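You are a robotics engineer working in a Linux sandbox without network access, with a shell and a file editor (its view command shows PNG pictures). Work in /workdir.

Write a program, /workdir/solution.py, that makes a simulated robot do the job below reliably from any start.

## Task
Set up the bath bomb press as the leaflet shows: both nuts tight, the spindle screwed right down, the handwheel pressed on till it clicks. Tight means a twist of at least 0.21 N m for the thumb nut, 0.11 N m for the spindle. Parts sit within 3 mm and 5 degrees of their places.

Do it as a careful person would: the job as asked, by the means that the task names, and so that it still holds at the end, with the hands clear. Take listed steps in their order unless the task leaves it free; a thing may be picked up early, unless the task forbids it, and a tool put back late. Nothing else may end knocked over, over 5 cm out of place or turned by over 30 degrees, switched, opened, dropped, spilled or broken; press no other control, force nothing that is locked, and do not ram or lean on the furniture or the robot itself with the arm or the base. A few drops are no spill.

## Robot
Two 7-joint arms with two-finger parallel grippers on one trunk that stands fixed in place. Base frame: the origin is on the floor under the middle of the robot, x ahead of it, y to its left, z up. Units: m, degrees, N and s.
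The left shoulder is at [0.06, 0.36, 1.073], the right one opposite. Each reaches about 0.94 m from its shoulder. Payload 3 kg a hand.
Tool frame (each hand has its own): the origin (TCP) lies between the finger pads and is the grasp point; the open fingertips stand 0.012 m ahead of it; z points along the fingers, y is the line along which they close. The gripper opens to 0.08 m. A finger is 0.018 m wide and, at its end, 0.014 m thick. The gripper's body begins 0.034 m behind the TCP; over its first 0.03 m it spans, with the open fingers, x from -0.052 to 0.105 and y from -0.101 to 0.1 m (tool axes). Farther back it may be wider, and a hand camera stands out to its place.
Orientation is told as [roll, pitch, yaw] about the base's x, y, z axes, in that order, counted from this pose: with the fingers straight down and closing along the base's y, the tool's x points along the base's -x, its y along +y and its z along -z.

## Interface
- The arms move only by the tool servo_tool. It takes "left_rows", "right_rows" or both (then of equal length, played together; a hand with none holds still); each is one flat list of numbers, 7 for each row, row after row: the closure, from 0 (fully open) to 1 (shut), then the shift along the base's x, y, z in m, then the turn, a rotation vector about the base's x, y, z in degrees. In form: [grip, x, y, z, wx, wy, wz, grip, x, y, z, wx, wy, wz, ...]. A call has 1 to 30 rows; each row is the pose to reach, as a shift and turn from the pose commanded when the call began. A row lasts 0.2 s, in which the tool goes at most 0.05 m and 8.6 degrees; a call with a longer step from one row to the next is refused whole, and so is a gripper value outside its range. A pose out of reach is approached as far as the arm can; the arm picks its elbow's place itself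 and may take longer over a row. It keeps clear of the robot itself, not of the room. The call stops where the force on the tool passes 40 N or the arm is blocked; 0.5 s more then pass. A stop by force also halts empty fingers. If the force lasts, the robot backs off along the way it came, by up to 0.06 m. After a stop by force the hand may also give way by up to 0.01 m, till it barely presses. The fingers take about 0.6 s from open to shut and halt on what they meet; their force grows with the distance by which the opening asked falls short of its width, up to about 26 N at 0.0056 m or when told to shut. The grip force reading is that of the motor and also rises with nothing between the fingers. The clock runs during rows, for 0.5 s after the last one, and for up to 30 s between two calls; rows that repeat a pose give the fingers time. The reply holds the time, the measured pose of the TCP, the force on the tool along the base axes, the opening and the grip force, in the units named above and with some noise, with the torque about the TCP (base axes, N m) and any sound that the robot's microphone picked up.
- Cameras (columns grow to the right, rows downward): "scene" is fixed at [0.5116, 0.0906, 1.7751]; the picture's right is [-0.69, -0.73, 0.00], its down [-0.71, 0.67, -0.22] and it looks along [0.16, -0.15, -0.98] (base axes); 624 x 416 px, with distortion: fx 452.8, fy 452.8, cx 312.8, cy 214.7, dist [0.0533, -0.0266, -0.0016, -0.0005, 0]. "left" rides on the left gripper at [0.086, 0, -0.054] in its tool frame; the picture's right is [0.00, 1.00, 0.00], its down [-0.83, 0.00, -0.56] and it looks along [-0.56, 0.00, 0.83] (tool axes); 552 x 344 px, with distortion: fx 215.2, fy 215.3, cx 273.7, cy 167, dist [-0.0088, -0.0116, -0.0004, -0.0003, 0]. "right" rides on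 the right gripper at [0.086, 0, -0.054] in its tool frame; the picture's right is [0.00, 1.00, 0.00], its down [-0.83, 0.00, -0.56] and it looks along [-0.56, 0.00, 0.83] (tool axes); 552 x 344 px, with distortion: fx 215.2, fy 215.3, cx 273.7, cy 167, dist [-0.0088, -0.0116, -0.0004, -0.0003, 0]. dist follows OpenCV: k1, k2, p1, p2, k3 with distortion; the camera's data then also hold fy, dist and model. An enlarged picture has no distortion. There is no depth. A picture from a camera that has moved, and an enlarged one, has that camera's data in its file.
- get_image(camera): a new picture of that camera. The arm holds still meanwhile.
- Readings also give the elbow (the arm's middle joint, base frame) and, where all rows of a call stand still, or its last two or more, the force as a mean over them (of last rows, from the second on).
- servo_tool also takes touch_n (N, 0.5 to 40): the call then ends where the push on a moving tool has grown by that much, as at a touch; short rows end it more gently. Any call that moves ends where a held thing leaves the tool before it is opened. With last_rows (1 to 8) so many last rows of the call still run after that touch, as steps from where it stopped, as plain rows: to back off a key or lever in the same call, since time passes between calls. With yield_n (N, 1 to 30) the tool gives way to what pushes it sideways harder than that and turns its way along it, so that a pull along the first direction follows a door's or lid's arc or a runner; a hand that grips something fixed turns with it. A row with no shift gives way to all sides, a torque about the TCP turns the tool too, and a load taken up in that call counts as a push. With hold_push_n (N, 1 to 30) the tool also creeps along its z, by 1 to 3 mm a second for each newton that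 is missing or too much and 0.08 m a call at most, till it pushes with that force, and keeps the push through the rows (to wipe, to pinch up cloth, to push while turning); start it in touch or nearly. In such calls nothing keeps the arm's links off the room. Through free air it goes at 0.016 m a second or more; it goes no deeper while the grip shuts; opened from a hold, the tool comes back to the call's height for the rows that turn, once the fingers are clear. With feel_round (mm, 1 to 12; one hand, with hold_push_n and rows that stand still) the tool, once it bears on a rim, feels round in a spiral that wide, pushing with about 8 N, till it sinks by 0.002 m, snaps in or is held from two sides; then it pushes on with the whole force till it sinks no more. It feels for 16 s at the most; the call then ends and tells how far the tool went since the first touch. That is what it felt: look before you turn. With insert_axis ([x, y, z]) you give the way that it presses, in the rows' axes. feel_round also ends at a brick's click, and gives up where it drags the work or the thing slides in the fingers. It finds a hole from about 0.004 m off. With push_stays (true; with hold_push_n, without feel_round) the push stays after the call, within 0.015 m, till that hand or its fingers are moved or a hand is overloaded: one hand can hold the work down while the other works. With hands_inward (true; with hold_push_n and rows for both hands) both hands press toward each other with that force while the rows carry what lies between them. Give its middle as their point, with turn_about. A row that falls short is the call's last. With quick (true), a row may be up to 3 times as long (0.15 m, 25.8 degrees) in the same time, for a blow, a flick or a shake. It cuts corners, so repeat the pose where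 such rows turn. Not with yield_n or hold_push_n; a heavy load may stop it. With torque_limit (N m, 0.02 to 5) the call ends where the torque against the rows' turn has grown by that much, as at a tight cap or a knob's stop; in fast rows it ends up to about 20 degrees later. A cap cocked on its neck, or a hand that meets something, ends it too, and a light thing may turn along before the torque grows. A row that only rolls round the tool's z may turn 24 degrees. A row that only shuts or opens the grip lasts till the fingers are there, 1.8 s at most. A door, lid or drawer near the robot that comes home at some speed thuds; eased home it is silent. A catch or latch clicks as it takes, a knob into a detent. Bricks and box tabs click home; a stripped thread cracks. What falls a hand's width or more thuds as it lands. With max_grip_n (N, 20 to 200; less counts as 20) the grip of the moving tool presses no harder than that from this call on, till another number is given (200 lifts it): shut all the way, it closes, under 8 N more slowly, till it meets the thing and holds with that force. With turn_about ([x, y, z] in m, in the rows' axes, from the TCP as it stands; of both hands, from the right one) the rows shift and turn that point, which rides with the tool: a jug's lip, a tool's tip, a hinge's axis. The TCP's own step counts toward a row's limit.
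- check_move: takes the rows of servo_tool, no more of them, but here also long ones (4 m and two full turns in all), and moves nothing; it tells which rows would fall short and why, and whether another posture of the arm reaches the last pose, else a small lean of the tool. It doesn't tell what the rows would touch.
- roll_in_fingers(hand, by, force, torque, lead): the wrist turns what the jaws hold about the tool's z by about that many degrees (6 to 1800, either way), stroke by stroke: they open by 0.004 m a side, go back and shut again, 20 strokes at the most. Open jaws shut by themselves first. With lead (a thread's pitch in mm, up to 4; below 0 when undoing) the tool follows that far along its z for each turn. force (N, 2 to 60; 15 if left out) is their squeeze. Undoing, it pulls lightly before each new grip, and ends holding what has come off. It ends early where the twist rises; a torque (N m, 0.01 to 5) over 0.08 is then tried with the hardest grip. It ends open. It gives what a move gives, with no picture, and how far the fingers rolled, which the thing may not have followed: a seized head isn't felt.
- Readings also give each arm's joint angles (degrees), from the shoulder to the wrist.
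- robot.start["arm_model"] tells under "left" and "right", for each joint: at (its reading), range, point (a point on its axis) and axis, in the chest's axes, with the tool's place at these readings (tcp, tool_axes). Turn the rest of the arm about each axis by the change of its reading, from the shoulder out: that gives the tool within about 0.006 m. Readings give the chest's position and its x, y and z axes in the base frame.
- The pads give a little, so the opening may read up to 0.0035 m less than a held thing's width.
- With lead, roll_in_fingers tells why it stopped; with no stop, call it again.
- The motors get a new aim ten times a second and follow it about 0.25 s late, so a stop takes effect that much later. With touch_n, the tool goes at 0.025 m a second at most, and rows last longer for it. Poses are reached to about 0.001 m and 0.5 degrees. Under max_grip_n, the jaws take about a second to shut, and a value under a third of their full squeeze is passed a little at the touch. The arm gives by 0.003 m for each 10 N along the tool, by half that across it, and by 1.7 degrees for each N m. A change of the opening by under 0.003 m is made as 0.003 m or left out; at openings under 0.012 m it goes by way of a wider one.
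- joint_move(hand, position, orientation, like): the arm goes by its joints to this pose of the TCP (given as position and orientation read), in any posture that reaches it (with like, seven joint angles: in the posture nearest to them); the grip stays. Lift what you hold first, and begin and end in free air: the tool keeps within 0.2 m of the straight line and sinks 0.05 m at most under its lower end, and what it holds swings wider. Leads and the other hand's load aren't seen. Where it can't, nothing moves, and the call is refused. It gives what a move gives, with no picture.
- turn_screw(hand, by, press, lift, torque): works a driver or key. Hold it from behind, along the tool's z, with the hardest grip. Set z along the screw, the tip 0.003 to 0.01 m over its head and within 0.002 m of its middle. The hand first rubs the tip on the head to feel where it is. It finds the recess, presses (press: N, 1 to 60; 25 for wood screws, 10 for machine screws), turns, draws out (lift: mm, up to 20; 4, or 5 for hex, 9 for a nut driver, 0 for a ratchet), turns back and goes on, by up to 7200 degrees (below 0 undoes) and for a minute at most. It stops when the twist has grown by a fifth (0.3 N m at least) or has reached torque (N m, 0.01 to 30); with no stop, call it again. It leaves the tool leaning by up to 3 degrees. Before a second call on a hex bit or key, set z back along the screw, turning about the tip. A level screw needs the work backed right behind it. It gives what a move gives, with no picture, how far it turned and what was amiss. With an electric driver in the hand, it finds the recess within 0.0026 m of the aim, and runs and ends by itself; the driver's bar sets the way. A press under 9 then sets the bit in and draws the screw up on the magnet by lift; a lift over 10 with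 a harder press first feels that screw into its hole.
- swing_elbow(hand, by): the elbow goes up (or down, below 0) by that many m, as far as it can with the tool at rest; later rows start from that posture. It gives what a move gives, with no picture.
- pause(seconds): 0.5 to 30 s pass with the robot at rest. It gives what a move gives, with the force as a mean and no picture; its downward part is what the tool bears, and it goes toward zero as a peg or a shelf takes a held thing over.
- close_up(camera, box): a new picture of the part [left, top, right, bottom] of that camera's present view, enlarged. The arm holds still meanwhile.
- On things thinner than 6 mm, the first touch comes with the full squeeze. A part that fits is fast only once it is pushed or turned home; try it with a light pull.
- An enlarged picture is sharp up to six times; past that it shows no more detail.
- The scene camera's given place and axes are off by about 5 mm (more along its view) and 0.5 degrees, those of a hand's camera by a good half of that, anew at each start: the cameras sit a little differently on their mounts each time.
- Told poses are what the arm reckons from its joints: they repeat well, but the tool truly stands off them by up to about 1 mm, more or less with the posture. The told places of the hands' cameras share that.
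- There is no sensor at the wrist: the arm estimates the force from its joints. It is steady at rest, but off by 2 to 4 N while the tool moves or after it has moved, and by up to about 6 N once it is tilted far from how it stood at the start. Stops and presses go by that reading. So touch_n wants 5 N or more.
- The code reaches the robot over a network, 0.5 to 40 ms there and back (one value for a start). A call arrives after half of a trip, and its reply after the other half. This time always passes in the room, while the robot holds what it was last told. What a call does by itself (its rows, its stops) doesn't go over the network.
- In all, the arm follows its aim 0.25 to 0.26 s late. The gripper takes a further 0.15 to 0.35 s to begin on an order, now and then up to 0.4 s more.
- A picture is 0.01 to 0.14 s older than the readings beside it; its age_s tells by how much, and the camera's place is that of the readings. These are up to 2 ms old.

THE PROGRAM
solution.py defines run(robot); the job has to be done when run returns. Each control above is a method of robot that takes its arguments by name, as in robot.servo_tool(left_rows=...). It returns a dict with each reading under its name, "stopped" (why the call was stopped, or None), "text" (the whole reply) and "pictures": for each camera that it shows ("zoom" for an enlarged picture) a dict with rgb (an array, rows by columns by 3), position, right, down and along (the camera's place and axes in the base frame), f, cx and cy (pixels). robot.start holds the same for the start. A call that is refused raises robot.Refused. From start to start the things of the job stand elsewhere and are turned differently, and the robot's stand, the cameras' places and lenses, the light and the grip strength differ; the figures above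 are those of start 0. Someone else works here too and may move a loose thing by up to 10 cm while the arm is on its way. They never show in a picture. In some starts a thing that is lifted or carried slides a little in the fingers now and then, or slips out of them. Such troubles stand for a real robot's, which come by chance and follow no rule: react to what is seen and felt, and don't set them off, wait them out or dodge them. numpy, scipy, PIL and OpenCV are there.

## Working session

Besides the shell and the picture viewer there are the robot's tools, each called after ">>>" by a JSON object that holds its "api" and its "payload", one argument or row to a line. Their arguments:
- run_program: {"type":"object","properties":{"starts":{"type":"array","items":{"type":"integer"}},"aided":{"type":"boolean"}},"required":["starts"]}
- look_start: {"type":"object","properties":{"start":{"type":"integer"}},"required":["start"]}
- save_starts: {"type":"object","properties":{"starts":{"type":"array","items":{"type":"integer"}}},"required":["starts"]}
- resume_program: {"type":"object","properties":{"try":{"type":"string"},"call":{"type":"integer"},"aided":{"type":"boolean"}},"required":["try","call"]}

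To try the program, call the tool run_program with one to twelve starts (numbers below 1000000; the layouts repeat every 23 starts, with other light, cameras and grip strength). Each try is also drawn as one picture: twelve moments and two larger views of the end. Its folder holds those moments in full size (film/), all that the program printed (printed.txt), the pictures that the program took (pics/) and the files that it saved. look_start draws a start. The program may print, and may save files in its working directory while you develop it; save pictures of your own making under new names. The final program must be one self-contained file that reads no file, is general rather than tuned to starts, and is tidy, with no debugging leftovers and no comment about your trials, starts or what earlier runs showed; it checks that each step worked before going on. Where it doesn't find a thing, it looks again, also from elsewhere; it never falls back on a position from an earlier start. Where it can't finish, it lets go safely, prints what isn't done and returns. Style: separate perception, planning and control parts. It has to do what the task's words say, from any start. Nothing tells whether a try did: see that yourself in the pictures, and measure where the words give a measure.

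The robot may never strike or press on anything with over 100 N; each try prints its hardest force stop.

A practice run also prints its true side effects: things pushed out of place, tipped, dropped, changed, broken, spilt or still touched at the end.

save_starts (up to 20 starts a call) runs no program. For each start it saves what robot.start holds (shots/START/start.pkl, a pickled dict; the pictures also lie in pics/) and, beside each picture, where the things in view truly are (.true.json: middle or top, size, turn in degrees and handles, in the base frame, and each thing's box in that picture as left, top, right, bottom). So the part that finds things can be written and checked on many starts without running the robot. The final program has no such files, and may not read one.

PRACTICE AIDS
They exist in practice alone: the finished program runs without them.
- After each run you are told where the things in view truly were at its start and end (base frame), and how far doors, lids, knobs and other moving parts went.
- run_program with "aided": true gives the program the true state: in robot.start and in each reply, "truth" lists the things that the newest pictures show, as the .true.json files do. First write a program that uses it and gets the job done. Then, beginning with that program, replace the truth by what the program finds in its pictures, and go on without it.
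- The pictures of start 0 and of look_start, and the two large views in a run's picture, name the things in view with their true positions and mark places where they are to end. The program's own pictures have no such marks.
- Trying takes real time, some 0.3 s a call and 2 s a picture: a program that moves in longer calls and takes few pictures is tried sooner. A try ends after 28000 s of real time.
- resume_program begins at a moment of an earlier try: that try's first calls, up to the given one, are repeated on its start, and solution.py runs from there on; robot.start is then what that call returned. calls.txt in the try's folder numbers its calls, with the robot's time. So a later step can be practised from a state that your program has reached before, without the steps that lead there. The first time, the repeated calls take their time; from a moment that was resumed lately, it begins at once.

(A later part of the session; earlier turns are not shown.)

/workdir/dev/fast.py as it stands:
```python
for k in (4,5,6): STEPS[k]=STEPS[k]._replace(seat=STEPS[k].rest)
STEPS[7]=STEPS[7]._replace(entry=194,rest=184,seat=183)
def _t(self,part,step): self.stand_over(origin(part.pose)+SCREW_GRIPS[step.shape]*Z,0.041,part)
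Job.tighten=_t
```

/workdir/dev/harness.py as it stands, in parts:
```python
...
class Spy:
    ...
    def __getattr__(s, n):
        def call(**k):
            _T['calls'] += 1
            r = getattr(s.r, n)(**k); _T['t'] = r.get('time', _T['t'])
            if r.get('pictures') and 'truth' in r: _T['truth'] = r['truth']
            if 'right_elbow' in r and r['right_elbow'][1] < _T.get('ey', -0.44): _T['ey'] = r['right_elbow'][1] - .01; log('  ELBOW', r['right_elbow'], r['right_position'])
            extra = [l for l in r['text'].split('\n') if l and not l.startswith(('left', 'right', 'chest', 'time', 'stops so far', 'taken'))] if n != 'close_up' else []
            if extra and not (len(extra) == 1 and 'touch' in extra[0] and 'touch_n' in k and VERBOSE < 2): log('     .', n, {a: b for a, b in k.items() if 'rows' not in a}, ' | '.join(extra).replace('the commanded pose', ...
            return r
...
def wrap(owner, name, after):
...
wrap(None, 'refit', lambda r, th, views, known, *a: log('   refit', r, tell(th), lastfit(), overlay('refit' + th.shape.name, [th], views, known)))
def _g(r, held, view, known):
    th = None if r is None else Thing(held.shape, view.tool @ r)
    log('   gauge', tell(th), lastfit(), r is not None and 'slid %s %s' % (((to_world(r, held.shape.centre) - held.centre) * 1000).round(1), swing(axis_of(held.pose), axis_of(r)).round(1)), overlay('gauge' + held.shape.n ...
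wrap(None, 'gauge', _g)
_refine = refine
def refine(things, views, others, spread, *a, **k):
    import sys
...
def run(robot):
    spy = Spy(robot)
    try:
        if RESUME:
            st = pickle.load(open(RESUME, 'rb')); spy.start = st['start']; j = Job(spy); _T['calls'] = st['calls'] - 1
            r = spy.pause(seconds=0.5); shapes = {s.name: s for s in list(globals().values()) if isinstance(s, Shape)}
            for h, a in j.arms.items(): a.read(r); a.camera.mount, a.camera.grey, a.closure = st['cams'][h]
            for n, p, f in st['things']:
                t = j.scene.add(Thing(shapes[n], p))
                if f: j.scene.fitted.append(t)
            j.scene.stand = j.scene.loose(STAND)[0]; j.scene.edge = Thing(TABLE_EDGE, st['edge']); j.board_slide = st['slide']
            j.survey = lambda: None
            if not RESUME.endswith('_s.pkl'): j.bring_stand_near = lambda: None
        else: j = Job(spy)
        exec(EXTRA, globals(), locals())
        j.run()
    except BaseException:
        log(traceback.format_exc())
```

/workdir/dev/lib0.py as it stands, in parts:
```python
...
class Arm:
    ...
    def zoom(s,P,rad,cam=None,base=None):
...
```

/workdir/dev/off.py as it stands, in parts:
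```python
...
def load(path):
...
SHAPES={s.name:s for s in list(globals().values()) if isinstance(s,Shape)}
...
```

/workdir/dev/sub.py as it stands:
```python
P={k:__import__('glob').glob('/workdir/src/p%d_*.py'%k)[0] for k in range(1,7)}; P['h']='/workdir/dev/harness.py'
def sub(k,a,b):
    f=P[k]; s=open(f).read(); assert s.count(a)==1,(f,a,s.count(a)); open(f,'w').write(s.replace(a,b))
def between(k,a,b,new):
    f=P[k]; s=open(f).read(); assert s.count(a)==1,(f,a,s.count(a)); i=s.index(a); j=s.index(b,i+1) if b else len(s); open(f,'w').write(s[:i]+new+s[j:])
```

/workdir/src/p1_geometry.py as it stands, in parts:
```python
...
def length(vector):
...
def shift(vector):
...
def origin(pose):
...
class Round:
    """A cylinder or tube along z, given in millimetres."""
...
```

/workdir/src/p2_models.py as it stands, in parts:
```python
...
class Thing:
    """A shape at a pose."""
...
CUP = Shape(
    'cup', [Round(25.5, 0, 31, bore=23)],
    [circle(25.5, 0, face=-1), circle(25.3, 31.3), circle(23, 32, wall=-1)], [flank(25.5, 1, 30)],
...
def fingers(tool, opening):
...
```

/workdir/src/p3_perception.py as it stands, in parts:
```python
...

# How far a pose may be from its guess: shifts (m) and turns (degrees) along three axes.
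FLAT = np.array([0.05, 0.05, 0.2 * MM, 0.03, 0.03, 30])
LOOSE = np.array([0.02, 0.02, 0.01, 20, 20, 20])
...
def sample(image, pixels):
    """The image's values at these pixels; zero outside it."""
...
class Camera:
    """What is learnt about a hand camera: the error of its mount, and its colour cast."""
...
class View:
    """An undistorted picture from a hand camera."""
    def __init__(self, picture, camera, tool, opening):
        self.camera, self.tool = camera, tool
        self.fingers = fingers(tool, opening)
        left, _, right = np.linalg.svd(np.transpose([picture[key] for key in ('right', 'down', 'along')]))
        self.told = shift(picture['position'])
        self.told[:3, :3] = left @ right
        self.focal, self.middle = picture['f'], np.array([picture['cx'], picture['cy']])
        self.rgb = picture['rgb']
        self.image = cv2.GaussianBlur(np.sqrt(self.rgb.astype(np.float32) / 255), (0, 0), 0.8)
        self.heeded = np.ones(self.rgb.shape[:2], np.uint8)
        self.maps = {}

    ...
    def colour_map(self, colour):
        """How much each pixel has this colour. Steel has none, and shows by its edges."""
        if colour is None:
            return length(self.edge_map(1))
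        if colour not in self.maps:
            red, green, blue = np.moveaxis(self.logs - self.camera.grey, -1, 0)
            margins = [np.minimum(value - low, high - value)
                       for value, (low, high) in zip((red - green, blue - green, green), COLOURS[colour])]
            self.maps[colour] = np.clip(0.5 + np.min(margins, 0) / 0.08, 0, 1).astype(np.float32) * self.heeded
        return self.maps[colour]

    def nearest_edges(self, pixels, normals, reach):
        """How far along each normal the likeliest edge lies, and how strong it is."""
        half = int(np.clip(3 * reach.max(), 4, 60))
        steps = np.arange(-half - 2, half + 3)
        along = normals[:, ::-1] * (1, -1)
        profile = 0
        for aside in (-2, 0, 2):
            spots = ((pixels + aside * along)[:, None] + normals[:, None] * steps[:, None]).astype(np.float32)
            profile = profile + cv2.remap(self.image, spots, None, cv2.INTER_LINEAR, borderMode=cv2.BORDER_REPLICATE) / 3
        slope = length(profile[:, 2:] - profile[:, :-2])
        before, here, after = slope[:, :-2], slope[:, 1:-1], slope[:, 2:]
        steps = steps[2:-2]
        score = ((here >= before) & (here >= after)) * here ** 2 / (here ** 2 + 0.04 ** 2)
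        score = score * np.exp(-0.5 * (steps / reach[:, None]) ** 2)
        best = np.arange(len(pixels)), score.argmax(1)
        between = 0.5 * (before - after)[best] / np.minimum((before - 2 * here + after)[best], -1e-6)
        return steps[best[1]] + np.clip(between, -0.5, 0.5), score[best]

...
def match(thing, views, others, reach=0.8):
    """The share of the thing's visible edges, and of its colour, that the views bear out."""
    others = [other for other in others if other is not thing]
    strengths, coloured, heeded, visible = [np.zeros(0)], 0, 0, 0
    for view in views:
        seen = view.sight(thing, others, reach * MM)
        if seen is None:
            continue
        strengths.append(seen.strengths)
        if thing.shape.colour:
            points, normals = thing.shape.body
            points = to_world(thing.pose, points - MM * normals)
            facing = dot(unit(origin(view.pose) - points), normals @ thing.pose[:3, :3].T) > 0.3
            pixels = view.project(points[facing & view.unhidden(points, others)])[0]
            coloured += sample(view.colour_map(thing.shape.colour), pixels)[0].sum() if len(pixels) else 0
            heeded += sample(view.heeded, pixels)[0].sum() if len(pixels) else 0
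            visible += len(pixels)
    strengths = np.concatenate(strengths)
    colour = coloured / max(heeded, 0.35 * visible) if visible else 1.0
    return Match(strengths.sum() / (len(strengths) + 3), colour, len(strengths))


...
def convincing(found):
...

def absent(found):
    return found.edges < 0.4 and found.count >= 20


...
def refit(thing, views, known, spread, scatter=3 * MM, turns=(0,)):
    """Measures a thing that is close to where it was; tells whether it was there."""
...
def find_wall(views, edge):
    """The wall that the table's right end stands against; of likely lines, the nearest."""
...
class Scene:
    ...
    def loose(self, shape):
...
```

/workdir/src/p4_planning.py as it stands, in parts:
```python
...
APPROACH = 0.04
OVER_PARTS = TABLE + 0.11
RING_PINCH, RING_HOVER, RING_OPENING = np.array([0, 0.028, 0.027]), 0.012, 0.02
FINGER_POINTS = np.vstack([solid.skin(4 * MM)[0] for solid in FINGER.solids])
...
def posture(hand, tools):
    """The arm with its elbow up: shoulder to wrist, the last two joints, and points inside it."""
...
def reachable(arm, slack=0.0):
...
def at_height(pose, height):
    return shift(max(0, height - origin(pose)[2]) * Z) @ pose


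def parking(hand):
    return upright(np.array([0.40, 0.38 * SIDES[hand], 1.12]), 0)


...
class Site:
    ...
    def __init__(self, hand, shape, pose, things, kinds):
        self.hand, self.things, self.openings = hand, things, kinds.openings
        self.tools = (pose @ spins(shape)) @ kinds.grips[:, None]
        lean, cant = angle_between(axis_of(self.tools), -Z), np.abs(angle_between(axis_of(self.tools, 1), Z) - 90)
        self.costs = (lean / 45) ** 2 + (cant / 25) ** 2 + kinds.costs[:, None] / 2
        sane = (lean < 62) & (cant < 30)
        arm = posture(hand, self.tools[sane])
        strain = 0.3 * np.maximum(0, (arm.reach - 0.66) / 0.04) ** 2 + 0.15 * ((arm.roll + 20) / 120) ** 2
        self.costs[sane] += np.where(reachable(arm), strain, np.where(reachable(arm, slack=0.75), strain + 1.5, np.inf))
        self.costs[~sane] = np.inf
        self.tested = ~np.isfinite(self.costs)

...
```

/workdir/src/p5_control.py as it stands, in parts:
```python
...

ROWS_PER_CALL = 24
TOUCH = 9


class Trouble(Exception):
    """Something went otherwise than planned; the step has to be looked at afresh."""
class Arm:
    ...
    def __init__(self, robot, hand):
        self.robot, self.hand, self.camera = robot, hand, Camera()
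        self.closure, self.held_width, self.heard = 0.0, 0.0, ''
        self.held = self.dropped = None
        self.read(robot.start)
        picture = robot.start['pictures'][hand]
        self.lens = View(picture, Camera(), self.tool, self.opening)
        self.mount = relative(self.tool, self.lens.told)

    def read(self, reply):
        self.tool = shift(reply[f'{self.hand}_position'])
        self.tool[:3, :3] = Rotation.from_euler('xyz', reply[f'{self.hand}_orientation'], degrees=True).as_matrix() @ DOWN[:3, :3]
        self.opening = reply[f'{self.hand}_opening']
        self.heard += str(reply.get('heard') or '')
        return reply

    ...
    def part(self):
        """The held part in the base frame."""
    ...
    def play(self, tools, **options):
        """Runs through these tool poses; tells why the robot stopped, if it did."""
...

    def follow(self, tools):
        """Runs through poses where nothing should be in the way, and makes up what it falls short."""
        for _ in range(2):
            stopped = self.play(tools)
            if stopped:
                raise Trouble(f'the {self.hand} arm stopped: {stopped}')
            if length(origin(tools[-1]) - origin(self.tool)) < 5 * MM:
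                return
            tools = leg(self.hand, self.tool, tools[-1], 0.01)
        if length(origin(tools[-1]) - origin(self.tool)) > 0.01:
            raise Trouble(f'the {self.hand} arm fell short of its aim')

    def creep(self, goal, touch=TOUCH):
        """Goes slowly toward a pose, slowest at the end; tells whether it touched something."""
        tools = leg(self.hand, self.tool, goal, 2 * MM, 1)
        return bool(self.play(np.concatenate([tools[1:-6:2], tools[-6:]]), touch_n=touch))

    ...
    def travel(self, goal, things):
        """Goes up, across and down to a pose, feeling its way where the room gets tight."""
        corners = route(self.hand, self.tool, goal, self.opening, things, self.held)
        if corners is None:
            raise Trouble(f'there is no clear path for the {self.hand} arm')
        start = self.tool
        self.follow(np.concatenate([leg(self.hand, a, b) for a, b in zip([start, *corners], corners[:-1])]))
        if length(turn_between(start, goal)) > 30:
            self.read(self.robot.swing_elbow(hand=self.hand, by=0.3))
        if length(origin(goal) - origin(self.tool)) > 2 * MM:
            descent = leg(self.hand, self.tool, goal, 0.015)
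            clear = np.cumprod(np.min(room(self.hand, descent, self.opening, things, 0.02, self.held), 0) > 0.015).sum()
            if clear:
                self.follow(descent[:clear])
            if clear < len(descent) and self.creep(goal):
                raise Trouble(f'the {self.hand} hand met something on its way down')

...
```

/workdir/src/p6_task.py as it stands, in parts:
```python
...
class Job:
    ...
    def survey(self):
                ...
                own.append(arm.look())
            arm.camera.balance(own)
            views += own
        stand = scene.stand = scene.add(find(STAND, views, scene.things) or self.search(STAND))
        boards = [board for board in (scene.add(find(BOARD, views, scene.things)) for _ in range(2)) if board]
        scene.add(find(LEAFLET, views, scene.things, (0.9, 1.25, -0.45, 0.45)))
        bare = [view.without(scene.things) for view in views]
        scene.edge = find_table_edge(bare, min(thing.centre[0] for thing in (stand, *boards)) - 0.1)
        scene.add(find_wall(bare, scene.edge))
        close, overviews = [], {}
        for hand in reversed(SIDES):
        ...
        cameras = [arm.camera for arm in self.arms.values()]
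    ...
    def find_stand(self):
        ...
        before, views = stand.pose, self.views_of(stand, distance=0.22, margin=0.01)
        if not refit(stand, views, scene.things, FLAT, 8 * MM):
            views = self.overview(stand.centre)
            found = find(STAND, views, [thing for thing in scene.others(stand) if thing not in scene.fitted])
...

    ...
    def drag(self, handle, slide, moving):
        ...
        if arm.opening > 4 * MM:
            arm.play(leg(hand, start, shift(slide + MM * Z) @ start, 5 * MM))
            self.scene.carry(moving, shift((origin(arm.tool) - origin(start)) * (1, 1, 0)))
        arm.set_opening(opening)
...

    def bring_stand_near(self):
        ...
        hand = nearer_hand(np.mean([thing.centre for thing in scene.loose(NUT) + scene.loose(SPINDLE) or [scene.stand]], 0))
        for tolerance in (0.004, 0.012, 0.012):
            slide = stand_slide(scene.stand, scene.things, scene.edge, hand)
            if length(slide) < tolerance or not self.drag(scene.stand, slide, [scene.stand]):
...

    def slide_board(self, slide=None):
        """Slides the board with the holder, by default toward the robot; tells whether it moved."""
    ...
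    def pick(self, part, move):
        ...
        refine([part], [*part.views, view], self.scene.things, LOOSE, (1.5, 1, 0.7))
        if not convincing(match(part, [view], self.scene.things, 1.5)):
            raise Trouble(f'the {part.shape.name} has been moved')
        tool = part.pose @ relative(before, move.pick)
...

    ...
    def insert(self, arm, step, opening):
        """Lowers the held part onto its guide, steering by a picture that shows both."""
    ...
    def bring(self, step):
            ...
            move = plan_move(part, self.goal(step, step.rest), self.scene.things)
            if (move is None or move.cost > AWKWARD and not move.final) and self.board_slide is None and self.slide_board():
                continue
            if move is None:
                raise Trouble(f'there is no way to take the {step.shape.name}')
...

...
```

```bash
cd /workdir && python - <<'E'
import sys; sys.path.insert(0,'dev')
from sub import *
# colour
between(3,'''        if colour not in self.maps:
            red''','    def nearest_edges','''        if colour not in self.maps:
            red, green, blue = np.moveaxis(self.logs - self.camera.grey, -1, 0)
            unseen_red = 0.25 * ((self.image[..., 0] > CLIPPED) & ~self.glare)
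            margins = [np.minimum(value + extra - low, high - value) for value, extra, (low, high)
                       in zip((red - green, blue - green, green), (unseen_red, 0, 0), COLOURS[colour])]
            self.maps[colour] = np.clip(0.5 + np.min(margins, 0) / 0.08, 0, 1).astype(np.float32) * self.heeded
        return self.maps[colour]

''')
sub(3,"        self.heeded = np.ones(","        self.glare = self.image[..., 1] > CLIPPED\n        self.heeded = np.ones(")
sub(3,"\n# How far a pose may be","CLIPPED = 0.98\n\n# How far a pose may be")
sub(3,'''            coloured += sample(view.colour_map(thing.shape.colour), pixels)[0].sum() if len(pixels) else 0
            heeded += sample(view.heeded, pixels)[0].sum() if len(pixels) else 0
''','''            colour, glare, heed = (sample(layer, pixels)[0] for layer in (view.colour_map(thing.shape.colour), view.glare, view.heeded))
            coloured += np.maximum(colour, 0.5 * glare * heed).sum()
            heeded += heed.sum()
''')
sub(2,"'cup', [Round(25.5, 0, 31, bore=23)]","'cup', [Round(25.5, 0, 31, bore=23), Round(23, 0, 5)]")
sub(3,"def absent(found):\n    return found.edges < 0.4 and","def absent(found):\n    return found.edges < 0.42 and")
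sub(6,"        if not convincing(match(part, [view], self.scene.things, 1.5)):\n            raise Trouble(f'the {part.shape.name} has been","        if absent(match(part, [view], self.scene.things)):\n            raise Trouble(f'the {part.shape.name} has been")
sub(6,"            if not convincing(match(part, [view], self.scene.things, 1.5)):\n","            if absent(match(part, [view], self.scene.things)):\n")
sub(6,"        if not refit(stand, views, scene.things, FLAT, 8 * MM):\n","        if not refit(stand, views, scene.things, FLAT, 8 * MM, (0, -6, 6)) or match(stand, views, scene.things).edges < 0.6:\n")
# elbow guard
sub(5,"ROWS_PER_CALL = 24\n","ROWS_PER_CALL = 24\nELBOW_ROOM, ELBOW_DRIFT_PER_ROW = 0.115, 0.008\n")
sub(5,"        self.held = self.dropped = None\n","        self.held = self.dropped = None\n        self.wall = -0.53\n")
sub(5,"        self.opening = reply[f'{self.hand}_opening']\n","        self.opening, self.elbow = reply[f'{self.hand}_opening'], reply[f'{self.hand}_elbow']\n")
between(5,'    def follow(self','    def creep(','''    def raise_elbow(self):
        self.read(self.robot.swing_elbow(hand=self.hand, by=0.3))

    def sweep(self, tools):
        """Runs through poses where nothing should be in the way, and keeps the elbow off the wall."""
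        while len(tools):
            count = max(5, int((self.elbow[1] - self.wall - ELBOW_ROOM) / ELBOW_DRIFT_PER_ROW))
            stopped, tools = self.play(tools[:count]), tools[count:]
            if stopped:
                raise Trouble(f'the {self.hand} arm stopped: {stopped}')
            if self.elbow[1] - self.wall < ELBOW_ROOM + 0.04:
                self.raise_elbow()

    def follow(self, tools):
        """Sweeps through these poses, and makes up what it falls short of the last one."""
        goal = tools[-1]
        self.sweep(tools)
        if length(origin(goal) - origin(self.tool)) > 5 * MM:
            self.sweep(leg(self.hand, self.tool, goal, 0.01))
        if length(origin(goal) - origin(self.tool)) > 8 * MM:
            raise Trouble(f'the {self.hand} arm fell short of its aim')

''')
sub(5,"            self.read(self.robot.swing_elbow(hand=self.hand, by=0.3))\n        if length(origin(goal)","            self.raise_elbow()\n        if length(origin(goal)")
sub(6,"        scene.add(find_wall(bare, scene.edge))\n","        wall = scene.add(find_wall(bare, scene.edge))\n        for arm in self.arms.values():\n            arm.wall = origin(wall.pose)[1]\n")
sub(4,"np.array([0.40, 0.38 * SIDES[hand], 1.12])","np.array([0.42, 0.36 * SIDES[hand], 1.13])")
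sub(4,"        self.costs[~sane] = np.inf\n","        self.costs[sane] += 2 * ~reachable(posture(hand, at_height(self.tools[sane], OVER_POSTS)), slack=1)\n        self.costs[~sane] = np.inf\n")
sub(4,"OVER_PARTS = TABLE + 0.11\n","OVER_PARTS, OVER_POSTS = TABLE + 0.11, TABLE + 0.25\n")
sub(4,"    return shift(max(0, height - origin(pose)[2]) * Z) @ pose","    return shift(np.maximum(0, height - origin(pose)[..., 2:]) * Z) @ pose")
sub(6,"            arm.play(leg(hand, start, shift(slide + MM * Z) @ start, 5 * MM))\n","            arm.play(shift(MM * Z) @ leg(hand, start, shift(slide + MM * Z) @ start, 5 * MM), touch_n=25)\n")
sub(6,"        for tolerance in (0.004, 0.012, 0.012):\n","        for tolerance in (0.008, 0.012, 0.012, 0.012):\n")
sub(6,"            if (move is None or move.cost > AWKWARD and not move.final) and self.board_slide is None and self.slide_board():\n                continue\n",
"""            awkward = move is None or move.cost > AWKWARD and not move.final
            on_board = any(length(part.centre - rails.centre) < 0.17 for rails in self.scene.loose(RAILS))
            if awkward and on_board and self.board_slide is None and self.slide_board():
                continue
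""")
sub('h',"            j.survey = lambda: None\n","            for a in j.arms.values(): a.wall = origin(j.scene.loose(WALL)[0].pose)[1]\n            j.survey = lambda: None\n")
sub('h',"def _g(r,",'''_cases = []
def _meta(v): return dict(told=v.told, focal=v.focal, middle=v.middle, tool=v.tool, opening=2 * length(origin(v.fingers[0].pose) - origin(v.tool)), mount=v.camera.mount.copy(), grey=v.camera.grey.copy())
def record(name):
    f = globals()[name]
    def g(first, views, known, *a):
        c = dict(kind=name, shape=getattr(first, 'shape', first).name, pose=getattr(first, 'pose', None), views=[_meta(v) for v in (views if isinstance(views, list) else [views])], known=[(t.shape.name, t.pose) for t in known if t is not first], args=a, truth=_T['truth'], call=_T['calls'])
        r = f(first, views, known, *a); c['o'] = _T['n']; _cases.append(c); pickle.dump(_cases, open('cases.pkl', 'wb')); return r
    globals()[name] = g
def _g(r,''')
sub('h',"wrap(None, 'gauge', _g)\n","wrap(None, 'gauge', _g)\nfor _n in ('find', 'refit', 'gauge'): record(_n)\n")
sub('h',"_T.get('ey', -0.44)","_T.get('ey', -0.40)")
E
cat >> dev/off.py <<'E'
import json
def cases(run):
    d='/workdir/runs/'+run; C=pickle.load(open(d+'/cases.pkl','rb'))
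    J=[(f,json.load(open(f))) for f in sorted(glob.glob(d+'/pics/*zoom.json'))]
    pos=np.array([j['position'] for f,j in J]); foc=np.array([j['f'] for f,j in J]); cx=np.array([[j['cx'],j['cy']] for f,j in J])
    def view(m):
        k=(length(pos-origin(m['told']))*1e4+abs(foc-m['focal'])+length(cx-m['middle'])).argmin(); f,j=J[k]
        cam=Camera(); cam.mount,cam.grey=m['mount'],m['grey']
        v=View(dict(j,rgb=np.array(Image.open(f[:-4]+'png').convert('RGB'))),cam,m['tool'],m['opening']); v.told=m['told']; return v
    for c in C: c['V']=lambda c=c:[view(m) for m in c['views']]; c['K']=[Thing(SHAPES[n],p) for n,p in c['known']]; c['S']=SHAPES[c['shape']]
    return C
E
./build ATTEMPTS=3 EXTRA=dev/fast.py
```

```text
(no output)
```

>>> {"api": "run_program", "payload": {
  "starts": [3,7,8,11],
  "aided": true
}}

```text
start 3: the program ran to its end; ended at 861 s after 498 calls; force stops 0; side effects: none; picture: runs/027_start3/film.png
truly, at the start (base frame, m): press stand middle [0.794, -0.083, 0.822], turned -97.0 degrees; pink mold cup middle [0.668, 0.08, 0.756], turned -132.0 degrees; mold sleeve middle [0.76, 0.216, 0.779], turned 150.0 degrees; purple plunger middle [0.881, 0.125, 0.787], turned -90.0 degrees; crossbar middle [0.802, -0.394, 0.768], turned -100.0 degrees; thumb nut middle [0.712, -0.308, 0.757], turned -120.0 degrees; thumb nut middle [0.688, -0.393, 0.757], turned -33.0 degrees; spindle middle [0.942, -0.38, 0.755], turned 39.0 degrees; black handwheel middle [0.852, -0.492, 0.763], turned -57.0 degrees
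truly, at the end (base frame, m): press stand middle [0.726, -0.072, 0.822], turned -95.0 degrees; pink mold cup middle [0.725, -0.071, 0.77], turned -163.0 degrees; mold sleeve middle [0.726, -0.071, 0.789], turned 115.0 degrees; purple plunger middle [0.725, -0.07, 0.823], turned -144.0 degrees; crossbar middle [0.726, -0.072, 0.883], turned -95.0 degrees; thumb nut middle [0.732, 0.0, 0.902], turned -56.0 degrees; thumb nut middle [0.719, -0.143, 0.902], turned -51.0 degrees; spindle middle [0.726, -0.072, 0.902], turned 84.0 degrees; black handwheel middle [0.726, -0.072, 0.936], turned -14.0 degrees
The press is set up.

start 7: the program ran to its end; ended at 1111 s after 657 calls; force stops 1, the hardest at 40 N; side effects: press spindle on the floor; picture: runs/027_start7/film.png
truly, at the start (base frame, m): press stand middle [0.694, 0.052, 0.822], turned -3.0 degrees; pink mold cup middle [0.594, 0.303, 0.756], turned -31.0 degrees; mold sleeve middle [0.804, 0.439, 0.779], turned 156.0 degrees; purple plunger middle [0.817, 0.244, 0.787], turned 165.0 degrees; crossbar middle [0.756, -0.237, 0.768], turned -93.0 degrees; thumb nut middle [0.629, -0.156, 0.75], turned -144.0 degrees; thumb nut middle [0.679, -0.273, 0.757], turned -93.0 degrees; spindle middle [0.882, -0.184, 0.756], turned -13.0 degrees; black handwheel middle [0.819, -0.338, 0.763], turned 86.0 degrees; parts board middle [0.756, -0.237, 0.765], turned -93.0 degrees; parts board middle [0.751, 0.358, 0.745], turned -94.0 degrees
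truly, at the end (base frame, m): press stand middle [0.671, -0.002, 0.822], turned -2.0 degrees; pink mold cup middle [0.67, -0.002, 0.77], turned 27.0 degrees; mold sleeve middle [0.67, -0.001, 0.789], turned 122.0 degrees; purple plunger middle [0.67, -0.001, 0.823], turned 151.0 degrees; crossbar middle [0.67, -0.003, 0.883], turned 178.0 degrees; thumb nut middle [0.599, 0.001, 0.902], turned 170.0 degrees; thumb nut middle [0.743, -0.005, 0.902], turned -114.0 degrees; spindle middle [0.267, -0.174, 0.014], turned 92.0 degrees; black handwheel middle [0.816, -0.336, 0.763], turned 85.0 degrees
Trouble: the spindle slipped out of the fingers.
Trouble: the spindle is nowhere to be seen.
Trouble: the spindle is nowhere to be seen.
Not done: spindle screwed down, handwheel pressed on.

start 8: the program ran to its end; ended at 812 s after 511 calls; force stops 1, the hardest at 40 N; side effects: none; picture: runs/027_start8/film.png
truly, at the start (base frame, m): press stand middle [0.748, 0.088, 0.822], turned 176.0 degrees; pink mold cup middle [0.631, 0.272, 0.766], turned 51.0 degrees; mold sleeve middle [0.829, 0.452, 0.779], turned 129.0 degrees; purple plunger middle [0.88, 0.274, 0.782], turned -162.0 degrees; crossbar middle [0.767, -0.189, 0.768], turned -73.0 degrees; thumb nut middle [0.627, -0.223, 0.747], turned -111.0 degrees; thumb nut middle [0.706, -0.222, 0.757], turned 50.0 degrees; spindle middle [0.844, -0.16, 0.764], turned 128.0 degrees; black handwheel middle [0.855, -0.25, 0.763], turned -99.0 degrees; parts board middle [0.74, 0.374, 0.745], turned -87.0 degrees; parts board middle [0.767, -0.189, 0.765], turned -73.0 degrees
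truly, at the end (base frame, m): press stand middle [0.675, 0.015, 0.822], turned 173.0 degrees; pink mold cup middle [0.675, 0.015, 0.77], turned 33.0 degrees; mold sleeve middle [0.675, 0.016, 0.789], turned 96.0 degrees; purple plunger middle [0.675, 0.016, 0.823], turned 131.0 degrees; crossbar middle [0.676, 0.015, 0.883], turned 173.0 degrees; thumb nut middle [0.604, 0.024, 0.902], turned -47.0 degrees; thumb nut middle [0.747, 0.006, 0.902], turned 57.0 degrees; spindle middle [0.676, 0.015, 0.902], turned 173.0 degrees; black handwheel middle [0.676, 0.015, 0.936], turned -74.0 degrees; door middle [0.05, -0.572, 0.999], turned to 0.0 degrees (shut 0.0, open 100.0)
truly, parts that move: door turns from 0 (shut) to 100 (open) degrees: 0 at the start, 0 to 0 on the way, 0 at the end
Trouble: the sleeve slipped out of the fingers.
Trouble: the thumb nut slipped out of the fingers.
The press is set up.

start 11: the program ran to its end; ended at 829 s after 485 calls; force stops 0; side effects: none; picture: runs/027_start11/film.png
truly, at the start (base frame, m): press stand middle [0.746, -0.008, 0.822], turned -52.0 degrees; pink mold cup middle [0.741, 0.219, 0.766], turned -40.0 degrees; mold sleeve middle [0.852, 0.393, 0.779], turned 79.0 degrees; purple plunger middle [0.896, 0.167, 0.782], turned -59.0 degrees; crossbar middle [0.758, -0.275, 0.768], turned -90.0 degrees; thumb nut middle [0.625, -0.199, 0.749], turned -28.0 degrees; thumb nut middle [0.608, -0.308, 0.747], turned 91.0 degrees; spindle middle [0.885, -0.245, 0.755], turned -50.0 degrees; black handwheel middle [0.827, -0.367, 0.763], turned 145.0 degrees; parts board middle [0.783, 0.283, 0.745], turned -93.0 degrees; parts board middle [0.758, -0.275, 0.765], turned -90.0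 degrees
truly, at the end (base frame, m): press stand middle [0.728, -0.022, 0.822], turned -53.0 degrees; pink mold cup middle [0.728, -0.022, 0.77], turned -14.0 degrees; mold sleeve middle [0.727, -0.022, 0.789], turned -3.0 degrees; purple plunger middle [0.728, -0.022, 0.823], turned -6.0 degrees; crossbar middle [0.728, -0.023, 0.883], turned -53.0 degrees; thumb nut middle [0.771, -0.079, 0.902], turned 108.0 degrees; thumb nut middle [0.684, 0.035, 0.902], turned 172.0 degrees; spindle middle [0.728, -0.023, 0.902], turned 6.0 degrees; black handwheel middle [0.728, -0.023, 0.936], turned 172.0 degrees
Trouble: the cup has been moved.
The press is set up.
```

```bash
cd /workdir; ./show 3 "DONE 6" "nowhere" 170 | grep -v "force changed" | head -32; ./tr 3 2 1 | head -8;  ./tr 2 3 3; grep -h ELBOW runs/027*/log.txt
```

```text
 539/ 477 #334 DONE 6
 548/ 484 #341 find spindle [ 0.9414 -0.3798 0.7555] t93 ERR [0.4 0.2 0.5] t92 e0.76 c1.00 n213 o61
 548/ 501 #341 plan spindle None
 574/ 515 #347 refit True holder [ 0.8913 -0.3538 0.77 ] t0 e0.88 c0.88 n51 o62
 600/ 538 #362 refit True board [ 0.7217 -0.3931 0.7449] t0 ERR [ -0.3 0.9 -20.1] t0 e0.81 c0.79 n334 o63
 611/ 545 #368 find spindle [ 0.9311 -0.3877 0.7546] t90 ERR [0.1 0.3 0.6] t90 e0.74 c1.00 n218 o64
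 611/ 559 #368 plan spindle right cost 4.5 lean 27 w11/21 final False
 640/ 576 #376 take p [ 0.9155 -0.3748 0.7625] lean 26.4 open 0.0106 bottom 15.0
 642/ 579 #378 gauge spindle [ 0.9309 -0.3885 0.8045] t90 ERR [-0.1 0.5 0.5] t89 e0.75 c1.00 n108 slid [-0.3 0.4 0.9] [-0.1 1. 0.3] o66
 655/ 593 #384 creep touched True p [ 0.6798 -0.3254 0.7728] lean 21.9 open 0.0106 bottom 23.3 short [-0.2 -0.2 -3.8]
 668/ 602 #392 find spindle [ 0.6645 -0.3111 0.7638] t90 ERR [-0.5 0.9 -0.2] t90 e0.70 c1.00 n242 o67
 668/ 603 #392 plan spindle right cost 2.4 lean 52 w28/38 final True
 681/ 612 #399 take p [ 0.6526 -0.2999 0.767 ] lean 52.3 open 0.0272 bottom 23.8
 683/ 615 #401 gauge spindle [ 0.6639 -0.3111 0.814 ] t90 ERR [-0.1 0.9 -0. ] t90 e0.80 c1.00 n104 slid [-0.3 0.2 -0. ] [ 0.2 0.1 -0.1] o69
 693/ 626 #406 gauge spindle [ 0.7261 -0.0703 0.939 ] t0 ERR [ 0.1 -0.3 0. ] t1 e0.69 c1.00 n104 slid [0.2 0.3 0.4] [ 0.1 -0. -0.1] o70
 693/ 626 #406 refine in insert crossbar [ 0.7263 -0.0711 0.8833] t1 ERR [ 0.3 -0.1 0.3] t0 by [0.3 0. 0.1] e0.78 c0.91 n152 o71 
 698/ 634 #410 creep touched False p [ 0.7231 -0.0706 0.919 ] lean 37.8 open 0.0272 bottom 130.3 short [-0.1 -0.1 -3.3]
 713/ 645 #419 refit True spindle [ 0.7263 -0.0703 0.9027] t0 ERR [-0.7 0.7 0.7] t0 e0.76 c1.00 n181 o72
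 713/ 645 #419 sits True [1.2828 0.7362 0.4768]
 719/ 648 #423 DONE 7
 732/ 656 #429 ELBOW [0.329, -0.4759, 1.217] [0.7841, -0.5403, 0.8828]
 733/ 657 #431 find handwheel [ 0.7712 -0.4913 0.7629] t3 ERR [ 0.2 -0.3 -0.1] t0 e0.76 c0.99 n128 o73
 733/ 658 #431 plan handwheel right cost 0.0 lean 3 w54/64 final True
 746/ 667 #438 take p [ 0.7711 -0.4918 0.7704] lean 2.5 open 0.0526 bottom 10.3
 748/ 669 #440 gauge handwheel [ 0.7679 -0.4913 0.8134] t1 ERR [-3.1 0.7 0.4] t0 e0.84 c0.99 n68 slid [ 3. -0.3 -1.1] [ 0.8 -0.9 -0. ] o75
 756/ 679 #444 creep touched False p [ 0.7286 -0.0683 0.9678] lean 1.7 open 0.0526 bottom 208.8 short [-0.2 0.2 0.2]
 756/ 679 #445 gauge handwheel [ 0.7267 -0.07 0.9618] t1 ERR [-2.3 -1. 0.8] t2 e0.84 c0.97 n68 slid [-0.4 -0. -0.4] [0.5 0.2 0. ] o76
 756/ 679 #445 refine in insert spindle [ 0.7263 -0.0705 0.9027] t0 ERR [-0.7 0.5 0.7] t0 by [-0. -0.2 -0. ] e0.77 c1.00 n86 o77 
 760/ 684 #449 creep touched True p [ 0.7287 -0.0681 0.9545] lean 1.6 open 0.0526 bottom 195.9 short [ -0.6 -0.5 -14.9]
 776/ 724 #450 . servo_tool {'hold_push_n': 10, 'insert_axis': [0, 0, -1], 'feel_round': 3} the right tool went since the first touch: [-0.0015, -0.0037, -0.0105] |
 776/ 724 #450 push p [ 0.7274 -0.0719 0.9439] lean 2.2 open 0.0526 bottom 185.3
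 786/ 731 #457 refit True handwheel [ 0.7261 -0.0724 0.9362] t3 ERR [ 0.1 0.6 -0.8] t0 e0.83 c0.94 n125 o78
027_start3
027_start7
 92/ 89 #61 stand_slide [-0.025 -0.06 0. ]
 113/ 102 #67 refit True stand [0.6935 0.0515 0.8222] t0 ERR [-0.5 -0.5 0.2] t0 e0.76 c0.88 n222 o17
 118/ 105 #69 creep touched True p [0.7029 0.0773 0.7664] lean 0.4 open 0.0198 short [-0.5 0.7 -3.6]
 123/ 111 #72 . servo_tool {'touch_n': 25} force passed its limit at 40 N (the readings are from after the stop); cp is now the measured one
 135/ 120 #80 refit True stand [0.6822 0.026 0.822 ] t0 ERR [-0.8 0. 0. ] t0 e0.75 c0.72 n846 o18
 135/ 120 #80 find_stand fitted 0
 135/ 120 #80 stand_slide [-0.015 -0.03 0. ]
--
 634/ 583 #369 take p [ 0.8491 -0.1858 0.7615] lean 15.2 open 0.0270 bottom 15.1
 635/ 586 #371 gauge spindle [ 0.8363 -0.1858 0.8017] t90 ERR [-2.7 -1.8 -1.3] t90 e0.76 c1.00 n100 slid [-2.2 -0.3 2.4] [ 0.2 0. -0.8] o64
 644/ 594 #373 . servo_tool {} heard: thud | the held thing left the tool; cp is now the measured one
 644/ 594 #373 PRINT Trouble: the spindle slipped out of the fingers.
 657/ 605 #383 refit True stand [ 0.6706 -0.0034 0.822 ] t0 ERR [-0.4 -1.4 0. ] t0 e0.72 c0.83 n453 o65
 657/ 605 #383 find_stand fitted 6
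 672/ 617 #392 find spindle None e0.26 c1.00 n298 o66
--
 804/ 718 #479 find spindle None e0.45 c1.00 n280 o75
 819/ 731 #487 find spindle None e0.22 c1.00 n335 o76
 835/ 742 #496 find spindle None e0.20 c1.00 n312 o77
 835/ 742 #496 PRINT Trouble: the spindle is nowhere to be seen.
 849/ 752 #504 refit True stand [ 0.6702 -0.0021 0.822 ] t0 ERR [-0.8 -0.1 0. ] t0 e0.74 c0.84 n453 o78
 849/ 752 #504 find_stand fitted 6
 860/ 760 #512 find spindle None e0.26 c1.00 n362 o79
--
 1024/ 875 #608 find spindle None e0.27 c1.00 n309 o87
 1048/ 892 #622 find spindle None e0.27 c1.00 n305 o88
 1061/ 903 #630 find spindle None e0.22 c1.00 n234 o89
 1061/ 903 #630 PRINT Trouble: the spindle is nowhere to be seen.
 1078/ 913 #638 refit True holder [ 0.7578 -0.1848 0.7694] t0 e0.81 c0.80 n51 o90
 1108/ 936 #656 refit True board [ 0.7529 -0.2351 0.7444] t0 ERR [ -1.1 -1.1 -20.6] t0 e0.75 c0.71 n327 o91
 1111/ 938 #657 PRINT Not done: spindle screwed down, handwheel pressed on.
   58/  51 #40   ELBOW [-0.0571, -0.4031, 1.3749] [0.4197, -0.36, 1.1299]
  142/ 118 #84   ELBOW [-0.0492, -0.4589, 1.364] [0.4206, -0.36, 1.1297]
   43/  43 #28   ELBOW [0.203, -0.4269, 1.359] [0.6204, -0.4938, 0.9135]
  732/ 656 #429   ELBOW [0.329, -0.4759, 1.217] [0.7841, -0.5403, 0.8828]
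   57/  52 #38   ELBOW [-0.0529, -0.4349, 1.3699] [0.4201, -0.3597, 1.1296]
  413/ 376 #252   ELBOW [-0.0479, -0.4641, 1.3632] [0.4199, -0.3602, 1.1295]
   52/  49 #38   ELBOW [-0.0589, -0.4061, 1.374] [0.4196, -0.3596, 1.1294]
```

View /workdir/runs/027_start7/film.png

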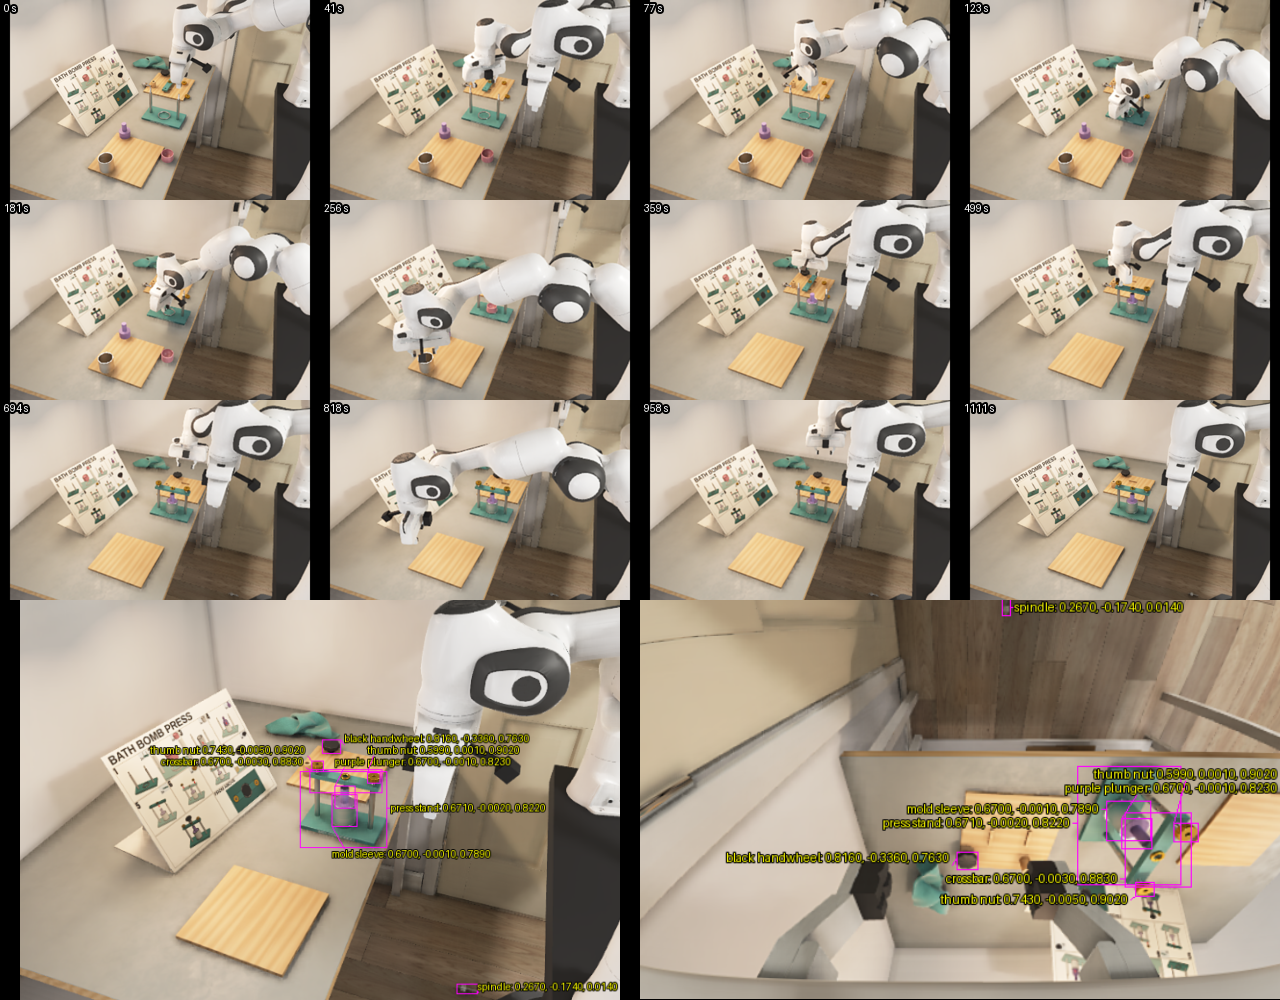

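```bash
cd /workdir; ./show 2 "DONE 6" "slipped" 170 | grep -v "force changed" | head -24; sed -n '/^36[89] /p;/^37[0-4] /p' runs/027_start7/calls.txt; echo; ./tr 1 3 3 | cut -c1-150
```

```text
 524/ 475 #321 DONE 6
 536/ 483 #329 find spindle [ 0.8817 -0.1852 0.7559] t94 ERR [-0.3 -1.2 -0.1] t94 e0.75 c1.00 n209 o59
 536/ 506 #329 plan spindle None
 568/ 524 #335 refit True holder [ 0.8386 -0.1854 0.7696] t0 e0.82 c0.81 n51 o60
 598/ 552 #353 refit True board [ 0.674 -0.238 0.7445] t0 ERR [ -1. -2. -20.5] t0 e0.76 c0.70 n327 o61
 609/ 560 #360 find spindle [ 0.8385 -0.1854 0.7552] t90 ERR [-0.5 -1.4 1.2] t90 e0.72 c1.00 n216 o62
 609/ 568 #360 plan spindle right cost 0.7 lean 15 w28/38 final False
 634/ 583 #369 take p [ 0.8491 -0.1858 0.7615] lean 15.2 open 0.0270 bottom 15.1
 635/ 586 #371 gauge spindle [ 0.8363 -0.1858 0.8017] t90 ERR [-2.7 -1.8 -1.3] t90 e0.76 c1.00 n100 slid [-2.2 -0.3 2.4] [ 0.2 0. -0.8] o64
 644/ 594 #373 . servo_tool {} heard: thud | the held thing left the tool; cp is now the measured one
 644/ 594 #373 PRINT Trouble: the spindle slipped out of the fingers.
368 632.2 s servo_tool
369 633.7 s servo_tool
370 635.4 s servo_tool
371 635.4 s close_up
372 639.6 s servo_tool
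373 643.6 s servo_tool
374 645.1 s pause

027_start8
 170/ 150 #102 find_stand fitted 0
 170/ 150 #102 stand_slide [-0.01 -0.01 0. ]
 184/ 159 #108 refit True stand [0.6817 0.0199 0.8219] t0 ERR [ 0.7 -0.1 -0.1] t0 e0.78 c0.88 n211 o21
 188/ 161 #110 . servo_tool {'touch_n': 9} force passed its limit at 40 N (the readings are from after the stop); cp is now the measured one
 188/ 161 #110 creep touched True p [0.6924 0.0448 0.7668] lean 0.2 open 0.0203 short [-0.2 0.8 -4.2]
 204/ 176 #122 refit True stand [0.6752 0.0147 0.8218] t0 ERR [ 0.2 -0.3 -0.2] t0 e0.76 c0.82 n914 o22
 204/ 176 #122 find_stand fitted 0
--
 263/ 231 #160 take p [0.8297 0.4519 0.7953] lean 0.4 open 0.0590 bottom 9.8
 265/ 234 #162 gauge sleeve [0.8296 0.4519 0.8282] t0 ERR [ 0.6 -0.1 -0.8] t0 e0.81 c1.00 n197 slid [-0.3 0.4 0.2] [-0.1 0.4 -0. ] o31
 269/ 238 #163 . servo_tool {} heard: thud | the held thing left the tool; cp is now the measured one
 269/ 238 #163 PRINT Trouble: the sleeve slipped out of the fingers.
 281/ 248 #172 refit True stand [0.6753 0.0147 0.8217] t0 ERR [ 0.3 -0.3 -0.3] t0 e0.76 c0.79 n821 o32
 281/ 248 #172 find_stand fitted 1
 293/ 257 #180 find sleeve [0.7162 0.1313 0.7683] t0 ERR [ 0.2 -0.7 -0.7] t0 e0.76 c1.00 n605 o33
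--
 519/ 477 #330 take p [ 0.7062 -0.2232 0.769 ] lean 6.6 open 0.0273 bottom 9.2
 521/ 480 #332 gauge thumb nut [ 0.7093 -0.2209 0.8056] t3 ERR [ 2.3 2.1 -2.4] t1 e0.85 c1.00 n77 slid [-2.6 -0.4 1.7] [-0.1 -4.3 0. ] o60
 522/ 482 #333 . servo_tool {} the held thing left the tool; cp is now the measured one
 522/ 482 #333 PRINT Trouble: the thumb nut slipped out of the fingers.
 538/ 493 #344 refit True stand [0.6758 0.0147 0.8217] t0 ERR [ 0.8 -0.3 -0.3] t0 e0.72 c0.88 n472 o61
 538/ 494 #344 find_stand fitted 5
 553/ 504 #354 find thumb nut [ 0.7062 -0.2246 0.7564] t2 ERR [ 0.2 -0.6 -0.6] t0 e0.75 c0.99 n244 o62
```

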